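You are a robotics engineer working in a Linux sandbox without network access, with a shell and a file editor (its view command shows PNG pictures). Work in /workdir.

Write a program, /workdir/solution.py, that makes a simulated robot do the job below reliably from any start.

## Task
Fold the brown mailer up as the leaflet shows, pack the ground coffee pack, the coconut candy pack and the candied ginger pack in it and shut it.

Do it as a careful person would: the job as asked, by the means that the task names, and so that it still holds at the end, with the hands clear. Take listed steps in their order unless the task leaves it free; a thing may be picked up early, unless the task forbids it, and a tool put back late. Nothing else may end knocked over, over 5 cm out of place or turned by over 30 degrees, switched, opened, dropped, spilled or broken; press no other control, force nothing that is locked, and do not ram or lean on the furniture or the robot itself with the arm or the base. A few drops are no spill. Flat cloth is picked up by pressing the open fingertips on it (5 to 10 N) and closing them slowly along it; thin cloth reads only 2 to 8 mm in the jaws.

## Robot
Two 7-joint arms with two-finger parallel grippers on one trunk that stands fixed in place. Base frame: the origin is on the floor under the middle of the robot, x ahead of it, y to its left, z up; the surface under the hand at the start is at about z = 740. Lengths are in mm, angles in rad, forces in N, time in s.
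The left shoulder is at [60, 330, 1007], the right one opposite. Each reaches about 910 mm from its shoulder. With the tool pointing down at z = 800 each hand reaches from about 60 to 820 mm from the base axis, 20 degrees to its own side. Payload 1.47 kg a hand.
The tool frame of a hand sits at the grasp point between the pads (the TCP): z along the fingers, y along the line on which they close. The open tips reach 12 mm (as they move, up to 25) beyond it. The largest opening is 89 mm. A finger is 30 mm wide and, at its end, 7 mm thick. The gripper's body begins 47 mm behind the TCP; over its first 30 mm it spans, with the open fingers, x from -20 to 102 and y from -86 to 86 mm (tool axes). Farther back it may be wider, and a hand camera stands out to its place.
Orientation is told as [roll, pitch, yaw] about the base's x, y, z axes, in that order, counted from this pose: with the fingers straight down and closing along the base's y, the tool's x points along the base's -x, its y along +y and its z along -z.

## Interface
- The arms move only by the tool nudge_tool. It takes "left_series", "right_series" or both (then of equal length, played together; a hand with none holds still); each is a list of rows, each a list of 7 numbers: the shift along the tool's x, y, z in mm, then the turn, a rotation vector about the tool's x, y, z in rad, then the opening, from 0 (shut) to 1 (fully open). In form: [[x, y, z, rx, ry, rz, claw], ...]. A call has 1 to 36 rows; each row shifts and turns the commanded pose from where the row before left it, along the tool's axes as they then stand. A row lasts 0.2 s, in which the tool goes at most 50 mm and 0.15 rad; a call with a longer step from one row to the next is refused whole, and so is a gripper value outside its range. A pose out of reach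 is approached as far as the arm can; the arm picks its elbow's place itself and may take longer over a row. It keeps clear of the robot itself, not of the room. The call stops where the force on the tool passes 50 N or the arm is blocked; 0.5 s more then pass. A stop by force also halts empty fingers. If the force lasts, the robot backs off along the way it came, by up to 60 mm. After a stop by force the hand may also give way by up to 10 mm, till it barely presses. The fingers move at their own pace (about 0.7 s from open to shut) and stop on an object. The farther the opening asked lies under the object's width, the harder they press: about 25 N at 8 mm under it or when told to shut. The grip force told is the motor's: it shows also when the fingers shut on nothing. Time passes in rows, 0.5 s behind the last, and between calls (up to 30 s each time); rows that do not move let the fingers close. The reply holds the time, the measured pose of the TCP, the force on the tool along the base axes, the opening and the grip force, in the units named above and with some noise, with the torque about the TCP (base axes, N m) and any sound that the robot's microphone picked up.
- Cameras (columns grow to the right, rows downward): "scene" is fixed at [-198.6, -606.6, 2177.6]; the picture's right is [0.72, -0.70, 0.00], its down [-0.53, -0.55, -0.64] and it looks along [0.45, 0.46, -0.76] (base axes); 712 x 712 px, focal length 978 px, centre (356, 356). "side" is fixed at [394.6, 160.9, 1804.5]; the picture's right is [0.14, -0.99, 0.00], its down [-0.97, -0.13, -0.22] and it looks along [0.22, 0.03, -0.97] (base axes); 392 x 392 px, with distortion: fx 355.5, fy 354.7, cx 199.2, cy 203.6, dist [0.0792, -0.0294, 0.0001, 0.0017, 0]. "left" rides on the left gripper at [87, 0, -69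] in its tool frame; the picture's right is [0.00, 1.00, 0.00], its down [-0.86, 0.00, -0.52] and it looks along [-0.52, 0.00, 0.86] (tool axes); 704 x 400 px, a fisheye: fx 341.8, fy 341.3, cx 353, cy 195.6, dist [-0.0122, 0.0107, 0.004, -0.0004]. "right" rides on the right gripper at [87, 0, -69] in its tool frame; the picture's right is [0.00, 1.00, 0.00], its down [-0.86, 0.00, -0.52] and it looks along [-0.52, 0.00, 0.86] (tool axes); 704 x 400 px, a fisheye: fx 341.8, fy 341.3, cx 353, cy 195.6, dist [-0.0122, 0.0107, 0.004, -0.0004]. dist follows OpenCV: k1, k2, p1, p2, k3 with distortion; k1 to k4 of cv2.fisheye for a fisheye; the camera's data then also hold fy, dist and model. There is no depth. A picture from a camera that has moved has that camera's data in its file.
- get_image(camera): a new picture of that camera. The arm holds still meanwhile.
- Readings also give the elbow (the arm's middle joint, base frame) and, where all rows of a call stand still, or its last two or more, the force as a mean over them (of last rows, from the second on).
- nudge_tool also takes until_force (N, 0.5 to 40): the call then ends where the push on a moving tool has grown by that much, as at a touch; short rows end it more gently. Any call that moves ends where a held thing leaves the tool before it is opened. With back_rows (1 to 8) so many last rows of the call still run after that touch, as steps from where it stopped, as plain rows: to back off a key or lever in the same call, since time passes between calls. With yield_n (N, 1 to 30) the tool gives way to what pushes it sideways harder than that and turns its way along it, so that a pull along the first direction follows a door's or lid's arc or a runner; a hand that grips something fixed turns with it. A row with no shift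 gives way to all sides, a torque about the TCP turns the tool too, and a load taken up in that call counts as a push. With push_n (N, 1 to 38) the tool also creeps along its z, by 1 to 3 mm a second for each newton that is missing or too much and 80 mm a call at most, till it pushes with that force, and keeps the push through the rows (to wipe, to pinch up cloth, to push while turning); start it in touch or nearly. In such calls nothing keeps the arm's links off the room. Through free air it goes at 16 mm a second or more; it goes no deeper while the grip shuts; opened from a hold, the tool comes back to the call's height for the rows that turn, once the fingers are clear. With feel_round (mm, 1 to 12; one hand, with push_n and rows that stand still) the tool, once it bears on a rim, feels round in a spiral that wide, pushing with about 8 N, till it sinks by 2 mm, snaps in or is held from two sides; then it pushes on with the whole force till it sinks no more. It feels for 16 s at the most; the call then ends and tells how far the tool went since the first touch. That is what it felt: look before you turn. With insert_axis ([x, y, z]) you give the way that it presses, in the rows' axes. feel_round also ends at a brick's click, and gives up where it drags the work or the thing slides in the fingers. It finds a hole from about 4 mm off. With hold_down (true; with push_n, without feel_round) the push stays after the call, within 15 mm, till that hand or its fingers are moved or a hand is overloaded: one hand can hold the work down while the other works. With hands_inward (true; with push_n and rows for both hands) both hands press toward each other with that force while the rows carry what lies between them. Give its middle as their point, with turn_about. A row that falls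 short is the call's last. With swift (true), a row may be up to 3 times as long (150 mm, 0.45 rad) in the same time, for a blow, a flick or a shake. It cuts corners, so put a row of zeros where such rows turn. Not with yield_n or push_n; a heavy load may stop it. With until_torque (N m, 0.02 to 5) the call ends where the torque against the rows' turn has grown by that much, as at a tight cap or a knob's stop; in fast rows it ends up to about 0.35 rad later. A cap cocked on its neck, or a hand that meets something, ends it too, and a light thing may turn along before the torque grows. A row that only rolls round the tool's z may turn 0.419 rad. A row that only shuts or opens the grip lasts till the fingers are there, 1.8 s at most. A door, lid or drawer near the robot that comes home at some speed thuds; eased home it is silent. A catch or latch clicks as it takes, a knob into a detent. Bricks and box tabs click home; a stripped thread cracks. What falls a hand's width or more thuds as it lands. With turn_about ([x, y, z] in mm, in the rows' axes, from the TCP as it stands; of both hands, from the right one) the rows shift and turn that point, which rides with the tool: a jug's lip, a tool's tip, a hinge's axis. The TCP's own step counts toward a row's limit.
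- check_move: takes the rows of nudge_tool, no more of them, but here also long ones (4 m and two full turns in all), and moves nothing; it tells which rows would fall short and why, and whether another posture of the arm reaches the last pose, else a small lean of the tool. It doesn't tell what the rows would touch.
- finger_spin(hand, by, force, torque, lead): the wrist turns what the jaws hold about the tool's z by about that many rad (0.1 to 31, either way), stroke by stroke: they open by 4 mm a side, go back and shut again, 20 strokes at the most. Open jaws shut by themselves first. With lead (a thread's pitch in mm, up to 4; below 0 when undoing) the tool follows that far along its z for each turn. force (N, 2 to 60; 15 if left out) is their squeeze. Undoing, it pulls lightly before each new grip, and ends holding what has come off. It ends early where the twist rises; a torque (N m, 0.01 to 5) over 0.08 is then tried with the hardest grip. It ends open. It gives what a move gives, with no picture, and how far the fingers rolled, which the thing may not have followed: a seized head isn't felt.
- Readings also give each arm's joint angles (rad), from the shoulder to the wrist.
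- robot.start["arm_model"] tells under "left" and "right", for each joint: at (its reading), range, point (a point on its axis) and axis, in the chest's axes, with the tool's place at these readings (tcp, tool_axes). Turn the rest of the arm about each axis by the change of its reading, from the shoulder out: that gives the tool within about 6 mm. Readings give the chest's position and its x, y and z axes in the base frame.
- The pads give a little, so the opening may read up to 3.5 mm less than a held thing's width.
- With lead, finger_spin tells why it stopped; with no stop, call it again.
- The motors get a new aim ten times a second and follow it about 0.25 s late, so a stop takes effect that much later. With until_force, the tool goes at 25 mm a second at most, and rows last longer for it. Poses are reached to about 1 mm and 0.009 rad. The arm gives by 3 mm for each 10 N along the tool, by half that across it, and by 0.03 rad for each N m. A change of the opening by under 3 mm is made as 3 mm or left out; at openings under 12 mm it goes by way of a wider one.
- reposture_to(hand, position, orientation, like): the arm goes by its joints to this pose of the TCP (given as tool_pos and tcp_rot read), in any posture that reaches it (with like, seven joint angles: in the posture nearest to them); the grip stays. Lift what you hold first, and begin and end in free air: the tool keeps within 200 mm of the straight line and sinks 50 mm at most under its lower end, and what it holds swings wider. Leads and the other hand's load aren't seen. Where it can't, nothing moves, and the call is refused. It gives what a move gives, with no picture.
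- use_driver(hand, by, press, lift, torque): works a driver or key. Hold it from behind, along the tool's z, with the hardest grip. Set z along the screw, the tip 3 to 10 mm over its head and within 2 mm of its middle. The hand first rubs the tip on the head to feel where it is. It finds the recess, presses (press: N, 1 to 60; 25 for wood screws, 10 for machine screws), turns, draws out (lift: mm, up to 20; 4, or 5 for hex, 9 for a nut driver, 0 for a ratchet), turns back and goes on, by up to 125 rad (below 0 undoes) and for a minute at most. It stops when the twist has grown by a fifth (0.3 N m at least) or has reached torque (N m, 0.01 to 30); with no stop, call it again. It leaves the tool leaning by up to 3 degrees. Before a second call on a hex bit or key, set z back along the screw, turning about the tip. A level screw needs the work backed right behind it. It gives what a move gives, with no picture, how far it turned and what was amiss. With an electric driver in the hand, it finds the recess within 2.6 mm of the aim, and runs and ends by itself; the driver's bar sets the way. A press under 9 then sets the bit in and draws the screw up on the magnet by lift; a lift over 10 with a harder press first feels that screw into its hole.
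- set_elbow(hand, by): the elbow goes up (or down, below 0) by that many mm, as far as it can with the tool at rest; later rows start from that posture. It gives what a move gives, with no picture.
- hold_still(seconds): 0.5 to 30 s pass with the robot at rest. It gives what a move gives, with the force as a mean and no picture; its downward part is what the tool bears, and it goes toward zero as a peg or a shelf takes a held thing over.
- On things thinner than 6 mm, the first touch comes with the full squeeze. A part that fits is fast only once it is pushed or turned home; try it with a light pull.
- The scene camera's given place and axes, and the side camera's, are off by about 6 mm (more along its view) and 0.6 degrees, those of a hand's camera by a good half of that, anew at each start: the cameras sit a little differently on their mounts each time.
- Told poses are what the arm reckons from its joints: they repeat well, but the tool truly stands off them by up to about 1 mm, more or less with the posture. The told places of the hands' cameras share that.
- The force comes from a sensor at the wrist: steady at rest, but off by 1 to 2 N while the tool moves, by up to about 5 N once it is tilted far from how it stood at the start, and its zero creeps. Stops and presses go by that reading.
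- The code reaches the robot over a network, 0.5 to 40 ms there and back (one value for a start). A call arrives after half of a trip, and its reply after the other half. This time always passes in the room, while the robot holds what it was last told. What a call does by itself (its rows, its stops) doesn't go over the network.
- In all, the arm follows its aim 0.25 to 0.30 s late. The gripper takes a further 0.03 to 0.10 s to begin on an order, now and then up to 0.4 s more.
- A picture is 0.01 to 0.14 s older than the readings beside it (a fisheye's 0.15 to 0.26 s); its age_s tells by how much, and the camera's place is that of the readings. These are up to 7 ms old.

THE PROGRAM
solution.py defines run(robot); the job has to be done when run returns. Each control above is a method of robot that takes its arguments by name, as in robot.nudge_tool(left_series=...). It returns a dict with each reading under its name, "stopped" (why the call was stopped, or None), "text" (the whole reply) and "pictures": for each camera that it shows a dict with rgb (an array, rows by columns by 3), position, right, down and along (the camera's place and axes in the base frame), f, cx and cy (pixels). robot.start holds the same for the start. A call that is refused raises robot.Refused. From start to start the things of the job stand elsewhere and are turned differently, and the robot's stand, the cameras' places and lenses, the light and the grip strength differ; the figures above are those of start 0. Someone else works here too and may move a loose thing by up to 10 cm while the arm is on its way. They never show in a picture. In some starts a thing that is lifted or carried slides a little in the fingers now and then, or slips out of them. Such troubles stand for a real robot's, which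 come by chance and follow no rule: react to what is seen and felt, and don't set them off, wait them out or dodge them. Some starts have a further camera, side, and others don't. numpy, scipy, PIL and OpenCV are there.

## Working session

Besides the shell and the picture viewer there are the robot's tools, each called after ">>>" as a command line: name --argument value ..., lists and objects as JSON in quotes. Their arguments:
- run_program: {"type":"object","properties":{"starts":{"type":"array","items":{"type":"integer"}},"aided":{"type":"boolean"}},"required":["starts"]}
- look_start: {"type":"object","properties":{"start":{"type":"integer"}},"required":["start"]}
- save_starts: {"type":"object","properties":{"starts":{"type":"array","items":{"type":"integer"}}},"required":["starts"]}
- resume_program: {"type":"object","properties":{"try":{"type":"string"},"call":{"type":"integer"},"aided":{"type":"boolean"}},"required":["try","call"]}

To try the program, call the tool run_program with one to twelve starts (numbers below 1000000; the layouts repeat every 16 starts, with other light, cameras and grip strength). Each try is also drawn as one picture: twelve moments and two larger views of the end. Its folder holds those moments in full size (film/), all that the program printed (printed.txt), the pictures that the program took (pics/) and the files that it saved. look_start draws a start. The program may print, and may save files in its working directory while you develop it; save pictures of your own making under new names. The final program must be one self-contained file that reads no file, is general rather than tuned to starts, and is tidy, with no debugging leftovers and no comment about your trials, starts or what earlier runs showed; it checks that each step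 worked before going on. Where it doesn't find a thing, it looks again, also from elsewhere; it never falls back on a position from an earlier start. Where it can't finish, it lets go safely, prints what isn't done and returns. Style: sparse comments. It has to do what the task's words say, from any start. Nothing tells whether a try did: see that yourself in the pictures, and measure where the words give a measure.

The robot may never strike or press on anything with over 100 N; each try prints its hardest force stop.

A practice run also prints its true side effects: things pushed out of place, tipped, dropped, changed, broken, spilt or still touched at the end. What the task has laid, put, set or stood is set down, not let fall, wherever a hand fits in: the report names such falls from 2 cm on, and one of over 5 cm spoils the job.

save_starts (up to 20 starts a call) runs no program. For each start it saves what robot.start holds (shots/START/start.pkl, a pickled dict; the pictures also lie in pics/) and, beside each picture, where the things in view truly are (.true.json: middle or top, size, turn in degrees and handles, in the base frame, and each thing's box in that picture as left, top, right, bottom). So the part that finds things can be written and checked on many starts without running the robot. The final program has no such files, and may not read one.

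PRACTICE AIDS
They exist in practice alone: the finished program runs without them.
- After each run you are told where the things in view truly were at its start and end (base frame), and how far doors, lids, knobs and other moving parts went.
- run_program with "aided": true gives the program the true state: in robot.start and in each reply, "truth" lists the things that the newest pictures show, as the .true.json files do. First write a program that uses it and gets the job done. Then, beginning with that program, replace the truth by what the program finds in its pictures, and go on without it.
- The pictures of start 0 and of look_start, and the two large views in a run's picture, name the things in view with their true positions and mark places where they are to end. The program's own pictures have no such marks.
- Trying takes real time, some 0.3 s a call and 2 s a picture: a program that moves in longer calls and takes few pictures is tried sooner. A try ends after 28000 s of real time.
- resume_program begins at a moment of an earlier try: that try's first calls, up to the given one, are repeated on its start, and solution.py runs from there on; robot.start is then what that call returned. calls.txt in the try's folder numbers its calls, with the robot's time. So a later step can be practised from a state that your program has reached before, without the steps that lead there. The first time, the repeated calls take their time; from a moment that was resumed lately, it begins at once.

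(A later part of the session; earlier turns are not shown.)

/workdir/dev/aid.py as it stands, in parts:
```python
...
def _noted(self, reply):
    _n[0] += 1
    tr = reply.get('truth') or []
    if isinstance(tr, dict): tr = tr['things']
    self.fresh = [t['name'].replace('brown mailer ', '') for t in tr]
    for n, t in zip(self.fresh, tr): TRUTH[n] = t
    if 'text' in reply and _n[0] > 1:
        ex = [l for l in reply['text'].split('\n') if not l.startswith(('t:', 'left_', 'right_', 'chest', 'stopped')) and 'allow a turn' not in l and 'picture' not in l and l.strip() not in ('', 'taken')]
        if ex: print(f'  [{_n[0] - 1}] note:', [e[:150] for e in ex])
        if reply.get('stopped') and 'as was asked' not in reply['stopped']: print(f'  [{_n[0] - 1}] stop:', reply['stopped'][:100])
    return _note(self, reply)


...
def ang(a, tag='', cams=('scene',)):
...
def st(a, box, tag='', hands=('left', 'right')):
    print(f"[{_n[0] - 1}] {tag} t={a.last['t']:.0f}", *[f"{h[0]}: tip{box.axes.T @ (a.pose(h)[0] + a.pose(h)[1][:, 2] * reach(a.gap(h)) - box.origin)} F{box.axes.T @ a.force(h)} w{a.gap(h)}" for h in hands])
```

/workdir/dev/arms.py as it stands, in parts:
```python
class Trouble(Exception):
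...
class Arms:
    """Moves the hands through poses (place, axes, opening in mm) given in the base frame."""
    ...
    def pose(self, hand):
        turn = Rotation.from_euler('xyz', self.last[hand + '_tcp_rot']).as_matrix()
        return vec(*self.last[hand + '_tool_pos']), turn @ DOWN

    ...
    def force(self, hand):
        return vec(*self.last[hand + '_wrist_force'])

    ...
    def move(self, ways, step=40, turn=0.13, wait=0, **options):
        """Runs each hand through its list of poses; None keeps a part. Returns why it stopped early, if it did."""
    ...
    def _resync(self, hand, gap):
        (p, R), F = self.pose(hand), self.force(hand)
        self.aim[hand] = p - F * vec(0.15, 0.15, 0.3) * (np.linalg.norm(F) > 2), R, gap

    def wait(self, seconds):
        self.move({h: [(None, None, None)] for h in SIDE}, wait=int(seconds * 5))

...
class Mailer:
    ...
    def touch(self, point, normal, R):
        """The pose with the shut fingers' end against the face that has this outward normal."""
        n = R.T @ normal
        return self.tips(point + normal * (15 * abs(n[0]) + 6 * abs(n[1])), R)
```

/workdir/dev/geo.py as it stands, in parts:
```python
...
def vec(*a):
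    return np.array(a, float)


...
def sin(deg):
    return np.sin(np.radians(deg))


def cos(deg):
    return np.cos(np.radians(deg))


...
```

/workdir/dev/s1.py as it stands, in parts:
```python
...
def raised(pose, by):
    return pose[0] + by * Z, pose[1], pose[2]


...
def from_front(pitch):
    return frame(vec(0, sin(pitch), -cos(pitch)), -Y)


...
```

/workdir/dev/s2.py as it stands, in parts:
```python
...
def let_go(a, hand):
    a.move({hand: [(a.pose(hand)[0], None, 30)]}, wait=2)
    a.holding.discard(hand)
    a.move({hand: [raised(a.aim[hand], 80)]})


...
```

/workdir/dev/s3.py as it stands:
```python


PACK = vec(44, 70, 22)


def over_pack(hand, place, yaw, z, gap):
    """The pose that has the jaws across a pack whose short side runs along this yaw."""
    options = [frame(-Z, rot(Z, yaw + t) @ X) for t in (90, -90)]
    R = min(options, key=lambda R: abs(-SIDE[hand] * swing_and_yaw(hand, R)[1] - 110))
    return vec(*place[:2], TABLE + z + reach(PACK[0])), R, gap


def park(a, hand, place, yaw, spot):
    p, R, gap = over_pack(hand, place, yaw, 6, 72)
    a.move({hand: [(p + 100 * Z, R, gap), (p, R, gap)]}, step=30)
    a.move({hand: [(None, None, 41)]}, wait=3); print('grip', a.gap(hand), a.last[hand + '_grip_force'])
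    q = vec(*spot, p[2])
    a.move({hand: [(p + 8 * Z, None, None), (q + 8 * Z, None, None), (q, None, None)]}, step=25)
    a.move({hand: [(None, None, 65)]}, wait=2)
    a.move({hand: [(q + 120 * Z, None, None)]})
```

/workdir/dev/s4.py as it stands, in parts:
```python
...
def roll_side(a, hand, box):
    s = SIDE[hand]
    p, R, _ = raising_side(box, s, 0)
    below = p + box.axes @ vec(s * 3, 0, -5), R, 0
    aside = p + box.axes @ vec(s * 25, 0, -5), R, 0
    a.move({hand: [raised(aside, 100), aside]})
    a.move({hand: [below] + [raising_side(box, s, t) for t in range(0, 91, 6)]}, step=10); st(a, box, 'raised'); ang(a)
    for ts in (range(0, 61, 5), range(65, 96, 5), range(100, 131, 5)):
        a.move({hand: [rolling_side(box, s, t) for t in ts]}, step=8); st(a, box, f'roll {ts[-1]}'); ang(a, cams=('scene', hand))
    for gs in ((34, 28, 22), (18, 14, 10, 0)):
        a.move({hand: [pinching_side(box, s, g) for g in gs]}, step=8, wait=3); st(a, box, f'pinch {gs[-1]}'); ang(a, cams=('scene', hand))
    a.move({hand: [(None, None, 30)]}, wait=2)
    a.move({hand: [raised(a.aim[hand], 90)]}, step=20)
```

View /workdir/pics/m.png

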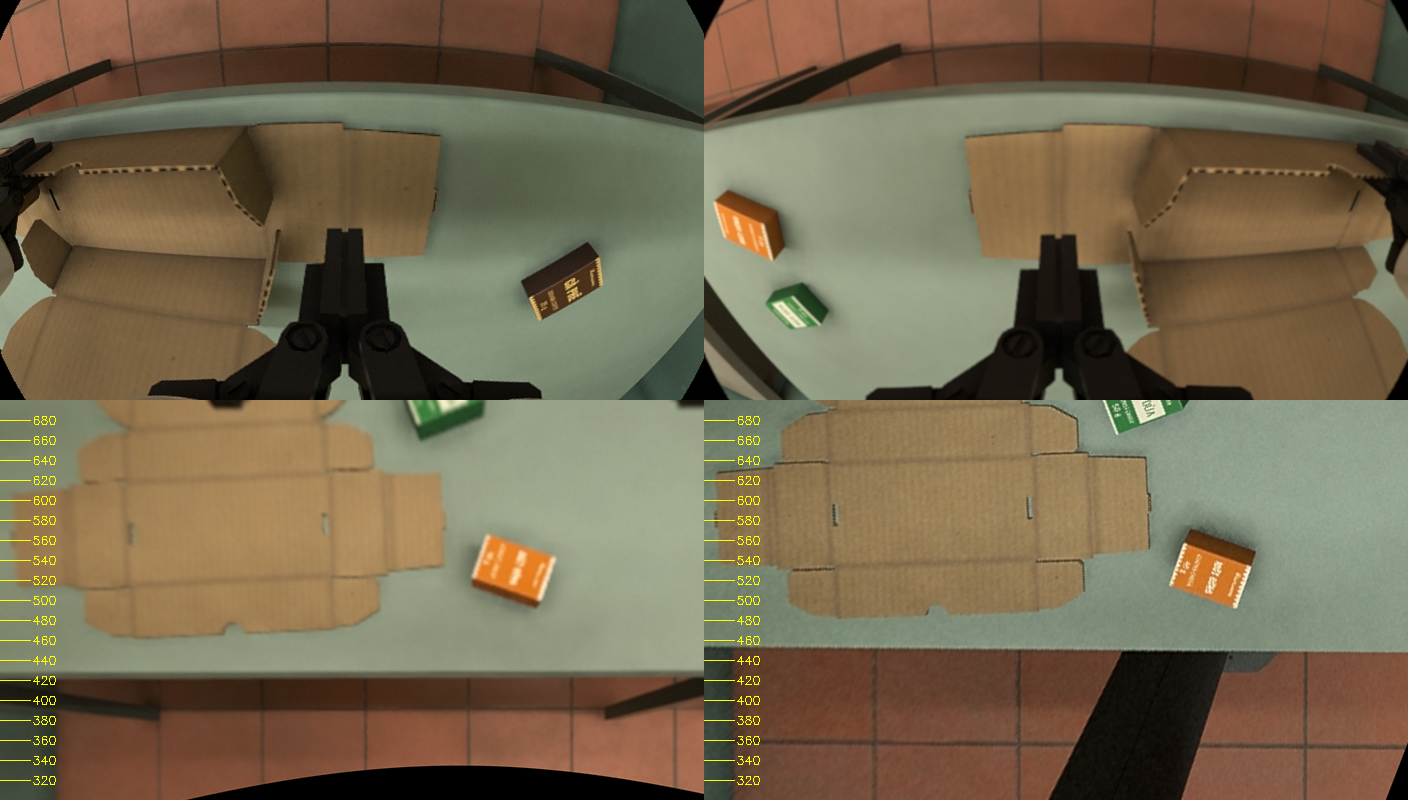

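```bash
cd /workdir
python3 - <<'EOF'
s=open('/workdir/dev/s4.py').read()
s=s.replace("""    a.move({hand: [raised(aside, 100), aside]})
""","""    a.move({hand: [raised(aside, 100), raised(aside, 35)]})
    if a.move({hand: [aside]}, until_force=6):
        raise Trouble('no room beside the table')
""")
open('/workdir/dev/s4.py','w').write(s)
s=open('/workdir/dev/aid.py').read()
s=s.replace("and 'picture' not in l","and 'picture' not in l and 'stops so far' not in l")
open('/workdir/dev/aid.py','w').write(s)
EOF
cat > dev/e14.py <<'EOF'


def run(robot):
    a = Arms(robot); edge = 430; box = ang(a)
    p, R, g = a.aim['right']; a.aim['right'] = p, R, 0; a.holding.add('right')
    a.move({'right': [(p + vec(edge + 8 - box.origin[0], 0, 0), R, 0)]}, step=10); box = ang(a, 'pulled')
    roll_side(a, 'left', box); ang(a, 'left side', ('scene', 'left'))
    let_go(a, 'right'); ang(a, 'end')
EOF
dev/mk.sh geo.py arms.py aid.py s1.py s2.py s3.py s4.py e14.py
```

```text
ok
```

>>> resume_program --try "021_start7" --call 140 --aided true

```text
start 7: the program ran to its end; ended at 312 s after 29 calls; force stops 0; side effects: none; picture: runs/022_start7/film.png
truly, at the start (base frame, mm): brown mailer middle [572.0, 72.0, 741.0], turned -87.0 degrees; ground coffee pack middle [580.0, 370.0, 751.0], turned 35.0 degrees; brown mailer inside top [576.0, 72.0, 743.0], turned -87.0 degrees; coconut candy pack middle [694.0, -144.0, 751.0], turned -159.0 degrees; candied ginger pack middle [524.0, -211.0, 751.0], turned 161.0 degrees; brown mailer left inner wall middle [564.0, 261.0, 741.0], turned to 0.0 degrees (shut 90.0, open 0.0); brown mailer left wall top middle [565.0, 232.0, 741.0], turned to -0.0 degrees (shut 90.0, open 0.0); brown mailer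 left back ear middle [644.0, 198.0, 741.0], turned to 0.0 degrees (shut 90.0, open 0.0); brown mailer left outer wall middle [567.0, 202.0, 741.0], turned to -0.0 degrees (shut 90.0, open 0.0); brown mailer left lid wing middle [722.0, 190.0, 741.0], turned to 0.0 degrees (shut 90.0, open 0.0); brown mailer left front ear middle [490.0, 191.0, 741.0], turned to -0.0 degrees (shut 90.0, open 0.0); brown mailer back wall middle [650.0, 76.0, 741.0], turned to -0.0 degrees (shut 90.0, open 0.0); brown mailer lid middle [727.0, 79.0, 741.0], turned to -0.0 degrees (shut 90.0, open 0.0); brown mailer front wall middle [495.0, 69.0, 741.0], turned to 0.0 degrees (shut 90.0, open 0.0); brown mailer right front ear middle [501.0, -53.0, 741.0], turned to -0.0 degrees (shut 90.0, open 0.0); brown mailer tuck flap middle [799.0, 82.0, 741.0], turned to -0.0 degrees (shut 90.0, open 0.0)
truly, at the end (base frame, mm): brown mailer middle [439.0, 22.0, 741.0], turned -90.0 degrees; ground coffee pack middle [580.0, 370.0, 751.0], turned 35.0 degrees; brown mailer inside top [443.0, 22.0, 743.0], turned -90.0 degrees; coconut candy pack middle [630.0, -420.0, 751.0], turned -159.0 degrees; candied ginger pack middle [520.0, -419.0, 751.0], turned 161.0 degrees; brown mailer left inner wall middle [439.0, 139.0, 803.0], turned to 63.7 degrees (shut 90.0, open 0.0); brown mailer left lid wing middle [518.0, 133.0, 841.0], turned to 0.1 degrees (shut 90.0, open 0.0); brown mailer left wall top middle [439.0, 160.0, 786.0], turned to 32.5 degrees (shut 90.0, open 0.0); brown mailer left front ear middle [405.0, 126.0, 769.0], turned to 79.4 degrees (shut 90.0, open 0.0); brown mailer right front ear middle [405.0, -84.0, 769.0], turned to 74.3 degrees (shut 90.0, open 0.0); brown mailer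 left back ear middle [476.0, 128.0, 771.0], turned to 73.7 degrees (shut 90.0, open 0.0); brown mailer left outer wall middle [439.0, 143.0, 762.0], turned to 49.9 degrees (shut 90.0, open 0.0); brown mailer front wall middle [383.0, 22.0, 768.0], turned to 81.9 degrees (shut 90.0, open 0.0); brown mailer lid middle [518.0, 22.0, 841.0], turned to 0.4 degrees (shut 90.0, open 0.0); brown mailer right back ear middle [477.0, -85.0, 771.0], turned to 70.0 degrees (shut 90.0, open 0.0); brown mailer right lid wing middle [517.0, -89.0, 842.0], turned to 1.4 degrees (shut 90.0, open 0.0)
truly, parts that move: brown mailer left inner wall turns from 90 (shut) to 0 (open) degrees: 0 at the start, 0 to 116.2 on the way, 63.7 at the end; brown mailer left wall top turns from 90 (shut) to 0 (open) degrees: -0 at the start, -0.1 to 62.6 on the way, 32.5 at the end; brown mailer left back ear turns from 90 (shut) to 0 (open) degrees: 0 at the start, -1.1 to 124.3 on the way, 73.7 at the end; brown mailer left outer wall turns from 90 (shut) to 0 (open) degrees: -0 at the start, -0 to 90.5 on the way, 49.9 at the end; brown mailer left lid wing turns from 90 (shut) to 0 (open) degrees: 0 at the start, 0 to 0.1 on the way, 0.1 at the end; brown mailer left front ear turns from 90 (shut) to 0 (open) degrees: -0 at the start, -0.9 to 136.8 on the way, 79.4 at the end; brown mailer back wall turns from 90 (shut) to 0 (open) degrees: -0 at the start, -0 to 81.2 on the way, 72.9 at the end; brown mailer lid turns from 90 (shut) to 0 (open) degrees: -0 at the start, -0 to 1.1 on the way, 0.4 at the end
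[1]  (chain 75) 499 22 742 -90 0 fw=90 lbe=69 lfe=75 rbe=70 rfe=74
[3] pulled (chain 75) 439 21 742 -90 0 fw=90 lbe=69 lfe=75 rbe=70 rfe=74
[6] raised t=294 l: tip[-109.1   -2.3   96.7] F[-1.9 -1.1 -0.1] w0.0 r: tip[ 63.8 -51.5  18.8] F[0.5 0.2 0.5] w2.8
[7]  (chain 72) 439 21 742 -90 0 fw=90 lbe=88 lfe=89 liw=6 low=85 lwt=11 rbe=70 rfe=74
[8] roll 60 t=297 l: tip[-112.9   -1.9   82.5] F[-0.8 -0.4  2.2] w80.8 r: tip[ 63.7 -51.5  18.5] F[-0.2  0.8 -1.6] w2.8
[10]  (chain 73) 439 21 742 -90 0 fw=90 lbe=94 lfe=90 liw=13 low=90 lwt=46 rbe=70 rfe=74
[11] roll 95 t=300 l: tip[-101.    -2.3   58.5] F[-1.6  0.2  1.8] w80.8 r: tip[ 63.1 -51.9  19. ] F[ 0.9 -0.  -1.6] w2.8
[13]  (chain 73) 439 22 742 -90 0 fw=90 lbe=98 lfe=90 liw=30 low=90 lwt=63 rbe=70 rfe=74
[14] roll 130 t=302 l: tip[-86.3  -2.1  35.5] F[-1.5 -0.3  2.5] w40.0 r: tip[ 63.3 -51.8  19. ] F[ 0.8  0.1 -1.6] w2.8
[16]  439 22 742 -90 0 bw=73 fw=90 lbe=94 lfe=89 liw=71 low=90 lwt=58 rbe=70 rfe=74
[17] pinch 22 t=304 l: tip[-93.2  -1.3  25. ] F[-5.2 -1.9 13.1] w24.8 r: tip[ 64.1 -51.9  18.5] F[ 3.2 -0.  -2. ] w3.2
[19]  (chain 73) 439 21 742 -90 0 fw=90 lbe=90 lfe=89 liw=108 low=89 lwt=47 rbe=70 rfe=74
[20] pinch 0 t=306 l: tip[-96.3  -0.9  21.7] F[-1.5 -2.3 18.3] w18.3 r: tip[ 63.9 -51.9  18.9] F[ 2.6 -0.  -1.5] w3.2
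[22]  (chain 74) 439 21 742 -90 0 fw=90 lbe=89 lfe=90 liw=116 low=90 lwt=49 rbe=70 rfe=74
[26] left side (chain 75) 439 22 742 -90 1 fw=89 lbe=74 lfe=86 liw=64 low=50 lwt=32 rbe=70 rfe=74
[29] end (chain 75) 439 22 741 -90 0 fw=82 lbe=74 lfe=79 liw=64 low=50 lwt=32 rbe=70 rfe=74 rlw=1
```

```bash
cd /workdir
cat > dev/e15.py <<'EOF'


def run(robot):
    a = Arms(robot); box = ang(a)
    a.holding.add('left'); a.aim['left'] = (*a.pose('left'), 0); a._resync('right', 0)
    def arc(angle, r=38):
        along, normal = vec(0, -cos(angle), sin(angle)), vec(0, -sin(angle), -cos(angle))
        return box.touch(vec(35, -52, 1.5) + 1.5 * normal + r * along, normal, from_front(30))
    for t in range(148, 181, 4):
        a.move({'right': [arc(t, 42)]}, step=3, wait=2); st(a, box, f'{t}', ['right']); ang(a)
        if np.linalg.norm(a.force('right')) > 33: break
    a.wait(7); st(a, box, 'held', ['right']); ang(a)
    a.move({'right': [arc(x) for x in range(t, 59, -10)]}, step=8); ang(a, 'rest')
EOF
dev/mk.sh geo.py arms.py aid.py s1.py s2.py s3.py s4.py e15.py
```

```text
ok
```

>>> resume_program --try "020_start7" --call 74 --aided true

```text
start 7: the program ran to its end; ended at 155 s after 21 calls; force stops 0; side effects: sh box is still touched; picture: runs/023_start7/film.png
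truly, at the start (base frame, mm): brown mailer middle [572.0, 72.0, 741.0], turned -87.0 degrees; ground coffee pack middle [580.0, 370.0, 751.0], turned 35.0 degrees; brown mailer inside top [576.0, 72.0, 743.0], turned -87.0 degrees; coconut candy pack middle [694.0, -144.0, 751.0], turned -159.0 degrees; candied ginger pack middle [524.0, -211.0, 751.0], turned 161.0 degrees; brown mailer left inner wall middle [564.0, 261.0, 741.0], turned to 0.0 degrees (shut 90.0, open 0.0); brown mailer left wall top middle [565.0, 232.0, 741.0], turned to -0.0 degrees (shut 90.0, open 0.0); brown mailer left back ear middle [644.0, 198.0, 741.0], turned to 0.0 degrees (shut 90.0, open 0.0); brown mailer left outer wall middle [567.0, 202.0, 741.0], turned to -0.0 degrees (shut 90.0, open 0.0); brown mailer left lid wing middle [722.0, 190.0, 741.0], turned to 0.0 degrees (shut 90.0, open 0.0); brown mailer left front ear middle [490.0, 191.0, 741.0], turned to -0.0 degrees (shut 90.0, open 0.0); brown mailer back wall middle [650.0, 76.0, 741.0], turned to -0.0 degrees (shut 90.0, open 0.0); brown mailer lid middle [727.0, 79.0, 741.0], turned to -0.0 degrees (shut 90.0, open 0.0); brown mailer front wall middle [495.0, 69.0, 741.0], turned to 0.0 degrees (shut 90.0, open 0.0); brown mailer right front ear middle [501.0, -53.0, 741.0], turned to -0.0 degrees (shut 90.0, open 0.0); brown mailer tuck flap middle [799.0, 82.0, 741.0], turned to -0.0 degrees (shut 90.0, open 0.0)
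truly, at the end (base frame, mm): brown mailer middle [512.0, 21.0, 741.0], turned -86.0 degrees; ground coffee pack middle [580.0, 370.0, 751.0], turned 35.0 degrees; brown mailer inside top [516.0, 21.0, 743.0], turned -86.0 degrees; coconut candy pack middle [630.0, -420.0, 751.0], turned -159.0 degrees; candied ginger pack middle [520.0, -419.0, 751.0], turned 161.0 degrees; brown mailer front wall middle [459.0, 17.0, 768.0], turned to 86.5 degrees (shut 90.0, open 0.0); brown mailer back wall middle [579.0, 25.0, 763.0], turned to 53.1 degrees (shut 90.0, open 0.0); brown mailer right front ear middle [462.0, -105.0, 766.0], turned to -11.1 degrees (shut 90.0, open 0.0); brown mailer left outer wall middle [503.0, 150.0, 742.0], turned to 0.2 degrees (shut 90.0, open 0.0); brown mailer left back ear middle [570.0, 147.0, 762.0], turned to 0.1 degrees (shut 90.0, open 0.0); brown mailer left front ear middle [447.0, 138.0, 766.0], turned to -11.1 degrees (shut 90.0, open 0.0); brown mailer lid middle [625.0, 28.0, 824.0], turned to 0.3 degrees (shut 90.0, open 0.0); brown mailer left wall top middle [502.0, 180.0, 742.0], turned to 0.0 degrees (shut 90.0, open 0.0); brown mailer left lid wing middle [618.0, 139.0, 825.0], turned to 0.1 degrees (shut 90.0, open 0.0); brown mailer right outer wall middle [520.0, -109.0, 742.0], turned to 0.2 degrees (shut 90.0, open 0.0); brown mailer right back ear middle [586.0, -97.0, 762.0], turned to 0.0 degrees (shut 90.0, open 0.0)
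truly, parts that move: brown mailer left inner wall turns from 90 (shut) to 0 (open) degrees: 0 at the start, 0 to 0 on the way, 0 at the end; brown mailer left wall top turns from 90 (shut) to 0 (open) degrees: -0 at the start, -0 to -0 on the way, 0 at the end; brown mailer left back ear turns from 90 (shut) to 0 (open) degrees: 0 at the start, 0 to 0.1 on the way, 0.1 at the end; brown mailer left outer wall turns from 90 (shut) to 0 (open) degrees: -0 at the start, -0 to 1.3 on the way, 0.2 at the end; brown mailer left lid wing turns from 90 (shut) to 0 (open) degrees: 0 at the start, 0 to 0.1 on the way, 0.1 at the end; brown mailer left front ear turns from 90 (shut) to 0 (open) degrees: -0 at the start, -25.2 to -0 on the way, -11.1 at the end; brown mailer back wall turns from 90 (shut) to 0 (open) degrees: -0 at the start, -0 to 105.5 on the way, 53.1 at the end; brown mailer lid turns from 90 (shut) to 0 (open) degrees: -0 at the start, -0 to 6.7 on the way, 0.3 at the end
[1]  504 20 741 -90 0 bw=53 fw=138 lfe=-6 rfe=-6
[2] 148 t=135 r: tip[ 34.6 -19.   26.1] F[-0.4 -5.9  2.6] w0.0
[3]  510 20 741 -87 0 bw=53 fw=141 lfe=-13 rfe=-13
[4] 152 t=136 r: tip[ 34.6 -18.   25.2] F[ 0.9 -9.1  6.8] w0.0
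[5]  510 20 741 -87 0 bw=53 fw=143 lfe=-17 rfe=-17
[6] 156 t=137 r: tip[ 34.6 -17.7  25.1] F[  1.9 -11.6   9.5] w0.0
[7]  510 20 741 -87 0 bw=53 fw=143 lfe=-18 rfe=-18
[8] 160 t=138 r: tip[ 34.5 -17.2  24.7] F[  2.3 -13.8  13.9] w0.0
[9]  511 20 741 -87 0 bw=53 fw=143 lfe=-18 rfe=-18
[10] 164 t=139 r: tip[ 34.4 -16.7  24.5] F[  3.4 -16.2  18.7] w0.0
[11]  511 20 741 -87 0 bw=53 fw=143 lfe=-19 rfe=-19
[12] 168 t=141 r: tip[ 34.  -15.6  24.5] F[  4.4 -17.7  21.3] w0.0
[13]  511 20 741 -87 0 bw=53 fw=143 lfe=-19 rfe=-19
[14] 172 t=142 r: tip[ 34.  -15.2  24.1] F[  4.7 -19.9  25.1] w0.0
[15]  512 20 741 -87 0 bw=53 fw=144 lfe=-20 rfe=-20
[16] 176 t=143 r: tip[ 33.8 -14.4  23.7] F[  5.4 -21.9  27.8] w0.0
[17]  512 20 741 -87 0 bw=53 fw=144 lfe=-22 rfe=-22
[18] held t=151 r: tip[ 33.6 -13.8  23. ] F[  4.5 -19.8  25.5] w0.0
[19]  512 21 741 -86 0 bw=53 fw=145 lfe=-25 rfe=-25
[21] rest 512 21 741 -86 0 bw=53 fw=86 lfe=-11 rfe=-11
```

```bash
cd /workdir && ls dev && cat dev/mk.sh && cat dev/geo.py
```

```text
aid.py
arms.py
cam.py
chk.py
e1.py
e10.py
e11.py
e12.py
e13.py
e14.py
e15.py
e2.py
e3.py
e4.py
e5.py
e6.py
e7.py
e8.py
e9.py
geo.py
grip.py
lib0.py
mk.sh
mont.py
s1.py
s2.py
s3.py
s4.py
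t1.py
t2.py
t3.py
#!/bin/bash
cd /workdir/dev; cat "$@" > ../solution.py; python3 -m py_compile ../solution.py && echo ok
import re

import cv2
import numpy as np
from scipy import ndimage, optimize
from scipy.spatial.transform import Rotation

X, Y, Z = np.eye(3)
DOWN = np.diag([-1.0, 1.0, -1.0])
SIDE = {'left': -1, 'right': 1}
OTHER = {'left': 'right', 'right': 'left'}
TABLE = 740.0
JAWS = 88.9


def vec(*a):
    return np.array(a, float)


def unit(v):
    return np.asarray(v, float) / np.linalg.norm(v)


def sin(deg):
    return np.sin(np.radians(deg))


def cos(deg):
    return np.cos(np.radians(deg))


def rot(axis, deg):
    return Rotation.from_rotvec(unit(axis) * np.radians(deg)).as_matrix()


def frame(z, x):
    z = unit(z)
    x = unit(x - z * (x @ z))
    return np.column_stack([x, np.cross(z, x), z])


def reach(gap):
    """How far the fingertips stand out beyond the TCP at this opening."""
    return np.sqrt(55 ** 2 - (gap / 2 - 9) ** 2) - 29.95


# The mailer's own axes: x along the box, y towards the lid, z up from the table.
def _panels():
    def both(half):
        return half + [(-u, v) for u, v in half[::-1]]

    panels = {
        'base': (None, vec(0, 0, 0), X, both([(103, -52), (103, 52)])),
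        'front': ('base', vec(0, -52, 1.5), -X, both([(0, -94), (7, -97), (10, -105), (100, -105), (100, -52)])),
        'back': ('base', vec(0, 52, 1.5), X, both([(100, 52), (100, 105)])),
        'lid': ('back', vec(0, 105, 1.5), X, both([(92, 105), (92, 204)])),
        'tuck': ('lid', vec(0, 204, 1.5), X, both([(90, 204), (90, 235), (85, 247), (73, 252)])),
    }
    ear = [(100, 54), (146, 54), (149, 57), (149, 89), (123, 103), (100, 104)]
    wing = [(92, 107), (107, 110), (122, 122), (134, 140), (140, 156), (140, 182), (92, 198)]
    for side, s in SIDE.items():
        for name, parent, outline in (
                ('front ear', 'front', [(u, -v) for u, v in ear]),
                ('back ear', 'back', ear),
                ('wing', 'lid', wing),
                ('outer', 'base', [(103, -53), (156, -53), (156, 53), (103, 53)]),
                ('top', side + ' outer', [(156, -53), (163, -53), (163, 53), (156, 53)]),
                ('inner', side + ' top', [(163, -47), (215, -45), (215, 45), (163, 47)])):
            panels[f'{side} {name}'] = (parent, vec(s * outline[0][0], 0, 1.5), -s * Y, [(s * u, v) for u, v in outline])
    return panels


PANELS = _panels()


def folded(angles):
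    """Turn and shift of each panel for these fold angles."""
    out = {}
    for name, (parent, hinge, axis, _) in PANELS.items():
        R, t = out.get(parent, (np.eye(3), np.zeros(3)))
        turn = rot(axis, angles.get(name, 0))
        out[name] = R @ turn, t + R @ (hinge - turn @ hinge)
    return out
```

```bash
cd /workdir/dev && cat arms.py aid.py
```

```text
class Trouble(Exception):
    pass


def swing_and_yaw(hand, R):
    """Splits an orientation into a tilt and a yaw that lies in this wrist's range."""
    axis = np.cross(-Z, R[:, 2])
    size = np.linalg.norm(axis)
    swing = axis / max(size, 1e-9) * np.arctan2(size, -R[2, 2])
    M = Rotation.from_rotvec(-swing).as_matrix() @ R @ DOWN
    yaw = -SIDE[hand] * np.degrees(np.arctan2(M[1, 0], M[0, 0]))
    return swing, -SIDE[hand] * ((yaw + 45) % 360 - 45)


def blend(hand, Ra, Rb, t):
    (sa, ya), (sb, yb) = swing_and_yaw(hand, Ra), swing_and_yaw(hand, Rb)
    return Rotation.from_rotvec(sa + (sb - sa) * t).as_matrix() @ rot(Z, ya + (yb - ya) * t) @ DOWN


class Arms:
    """Moves the hands through poses (place, axes, opening in mm) given in the base frame."""

    def __init__(self, robot):
        self.robot = robot
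        self.last = {}
        self.note(robot.start)
        self.aim = {h: (*self.pose(h), min(self.gap(h), JAWS)) for h in SIDE}
        self.holding = set()

    def note(self, reply):
        self.last = {**self.last, **reply}
        return reply

    def pose(self, hand):
        turn = Rotation.from_euler('xyz', self.last[hand + '_tcp_rot']).as_matrix()
        return vec(*self.last[hand + '_tool_pos']), turn @ DOWN

    def gap(self, hand):
        return self.last[hand + '_gripper_width']

    def force(self, hand):
        return vec(*self.last[hand + '_wrist_force'])

    def picture(self, camera):
        return self.note(self.robot.get_image(camera=camera))['pictures'][camera]

    def _poses(self, ways, step, turn):
        poses = {h: [self.aim[h]] for h in ways}
        for i in range(max(map(len, ways.values()))):
            legs, n = {}, 1
            for h, way in ways.items():
                a = poses[h][-1]
                b = [old if new is None else new for old, new in zip(a, way[min(i, len(way) - 1)])]
                turns = [blend(h, a[1], b[1], t) for t in np.linspace(0, 1, 5)]
                angle = 4 * max(Rotation.from_matrix(p.T @ q).magnitude() for p, q in zip(turns, turns[1:]))
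                n = max(n, np.linalg.norm(b[0] - a[0]) / step, angle / turn)
                legs[h] = a, b
            n = int(np.ceil(n - 1e-6))
            for h, (a, b) in legs.items():
                poses[h] += [(a[0] + (b[0] - a[0]) * k / n, blend(h, a[1], b[1], k / n), b[2]) for k in range(1, n + 1)]
        return {h: p[1:] for h, p in poses.items()}

    def move(self, ways, step=40, turn=0.13, wait=0, **options):
        """Runs each hand through its list of poses; None keeps a part. Returns why it stopped early, if it did."""
        ways = {**{h: [(None, None, None)] for h in self.holding}, **ways}
        poses = {h: p + p[-1:] * wait for h, p in self._poses(ways, step, turn).items()}
        done, total, again = 0, len(next(iter(poses.values()))), 3
        while done < total:
            series = {}
            for h, p in poses.items():
                run = [self.aim[h]] + p[done:done + 36]
                series[h + '_series'] = [
                    [*map(float, a[1].T @ (b[0] - a[0])), *map(float, Rotation.from_matrix(a[1].T @ b[1]).as_rotvec()),
                     float(np.clip(b[2] / JAWS, 0, 1))] for a, b in zip(run, run[1:])]
            reply = self.note(self.robot.nudge_tool(**series, **options))
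            why = reply['stopped'] or next((s for s in reply['text'].split('\n') if 'out of reach' in s), None)
            if not why:
                done = min(done + 36, total)
                self.aim.update({h: p[done - 1] for h, p in poses.items()})
                continue
            found = re.search(r'row (\d+)', why)
            row = min(done + int(found.group(1)) - 1, total - 1) if found else done
            for h, p in poses.items():
                self._resync(h, p[row][2])
            if 'held thing' not in why or not again:
                return why
            done, again = max(row - 1, 0), again - 1
        for h in poses:
            if 'push_n' in options:
                self._resync(h, self.aim[h][2])
            elif h not in self.holding and np.linalg.norm(self.force(h)) < 1:
                (p, R, gap), (seen, axes) = self.aim[h], self.pose(h)
                self.aim[h] = p + 0.6 * (seen - p), blend(h, R, axes, 0.5), gap
        return None

    def _resync(self, hand, gap):
        (p, R), F = self.pose(hand), self.force(hand)
        self.aim[hand] = p - F * vec(0.15, 0.15, 0.3) * (np.linalg.norm(F) > 2), R, gap

    def wait(self, seconds):
        self.move({h: [(None, None, None)] for h in SIDE}, wait=int(seconds * 5))

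    def press(self, hand, pose, push):
        """Sets the fingertips down at this pose and presses straight down."""
        p, R, gap = pose
        self.move({hand: [(p + 3 * Z, R, gap)]}, wait=1)
        zero = self.force(hand)
        outward = unit((p - vec(60, -330 * SIDE[hand], 0)) * vec(1, 1, 0))
        sink = -0.3 * (Z + 0.28 * outward)
        self.holding.add(hand)
        self.move({hand: [(p, R, gap), (p + sink * push / 2, R, gap)]}, step=3, wait=1)
        for _ in range(3):
            F = self.force(hand) - zero
            if abs(F[2] - push) < 0.15 * push:
                return
            shift = sink * (push - F[2]) + 0.15 * F * vec(1, 1, 0)
            self.move({hand: [(self.aim[hand][0] + shift, R, gap)]}, step=3, wait=1)

    def lift(self, hand, by=40):
        """Ends a press and raises the hand."""
        p, R = self.pose(hand)
        self.move({hand: [(p + Z, None, None)]}, step=4)
        self.holding.discard(hand)
        self.move({hand: [(p + by * Z, None, None)]})


class Mailer:
    """Where the mailer lies, and hand poses told in its axes."""

    def __init__(self, x, y, yaw):
        self.origin, self.yaw, self.axes = vec(x, y, TABLE), yaw, rot(Z, yaw)

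    def at(self, point):
        return self.origin + self.axes @ point

    def tips(self, point, R, gap=0):
        """The pose with the middle between the fingertips at this point."""
        return self.at(point - R[:, 2] * reach(gap)), self.axes @ R, gap

    def touch(self, point, normal, R):
        """The pose with the shut fingers' end against the face that has this outward normal."""
        n = R.T @ normal
        return self.tips(point + normal * (15 * abs(n[0]) + 6 * abs(n[1])), R)


np.set_printoptions(precision=1, suppress=True, linewidth=200)
TRUTH = {}
_note = Arms.note
_move = Arms.move
_n = [0]


def _noted(self, reply):
    _n[0] += 1
    tr = reply.get('truth') or []
    if isinstance(tr, dict): tr = tr['things']
    self.fresh = [t['name'].replace('brown mailer ', '') for t in tr]
    for n, t in zip(self.fresh, tr): TRUTH[n] = t
    if 'text' in reply and _n[0] > 1:
        ex = [l for l in reply['text'].split('\n') if not l.startswith(('t:', 'left_', 'right_', 'chest', 'stopped')) and 'allow a turn' not in l and 'picture' not in l and 'stops so far' not in l and l.strip() not in ('', 'taken')]
        if ex: print(f'  [{_n[0] - 1}] note:', [e[:150] for e in ex])
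        if reply.get('stopped') and 'as was asked' not in reply['stopped']: print(f'  [{_n[0] - 1}] stop:', reply['stopped'][:100])
    return _note(self, reply)


Arms.note = _noted


def true_box():
    m = TRUTH['brown mailer']
    return Mailer(*m['centre'][:2], m['yaw'])


def ang(a, tag='', cams=('scene',)):
    fr = set()
    for c in cams: a.picture(c); fr |= set(a.fresh)
    m = TRUTH['brown mailer']
    ab = lambda n: ''.join(w[0] for w in n.split())
    w = [n for n in fr if 'wing' in n]
    if w and 'back wall' not in fr:
        b = true_box(); q = b.axes.T @ (vec(*TRUTH[w[0]]['pivot']) - b.origin); tag += f' (chain {np.degrees(np.arctan2(q[2] - 1.5, q[1] - 52)):.0f})'
    print(f'[{_n[0] - 1}]', tag, *map(int, m['centre']), int(m['yaw']), m['tilt'], *[f"{ab(n)}={TRUTH[n]['now']:.0f}" for n in sorted(fr) if 'now' in TRUTH[n] and abs(TRUTH[n]['now']) > 1])
    return true_box()


def st(a, box, tag='', hands=('left', 'right')):
    print(f"[{_n[0] - 1}] {tag} t={a.last['t']:.0f}", *[f"{h[0]}: tip{box.axes.T @ (a.pose(h)[0] + a.pose(h)[1][:, 2] * reach(a.gap(h)) - box.origin)} F{box.axes.T @ a.force(h)} w{a.gap(h)}" for h in hands])
```

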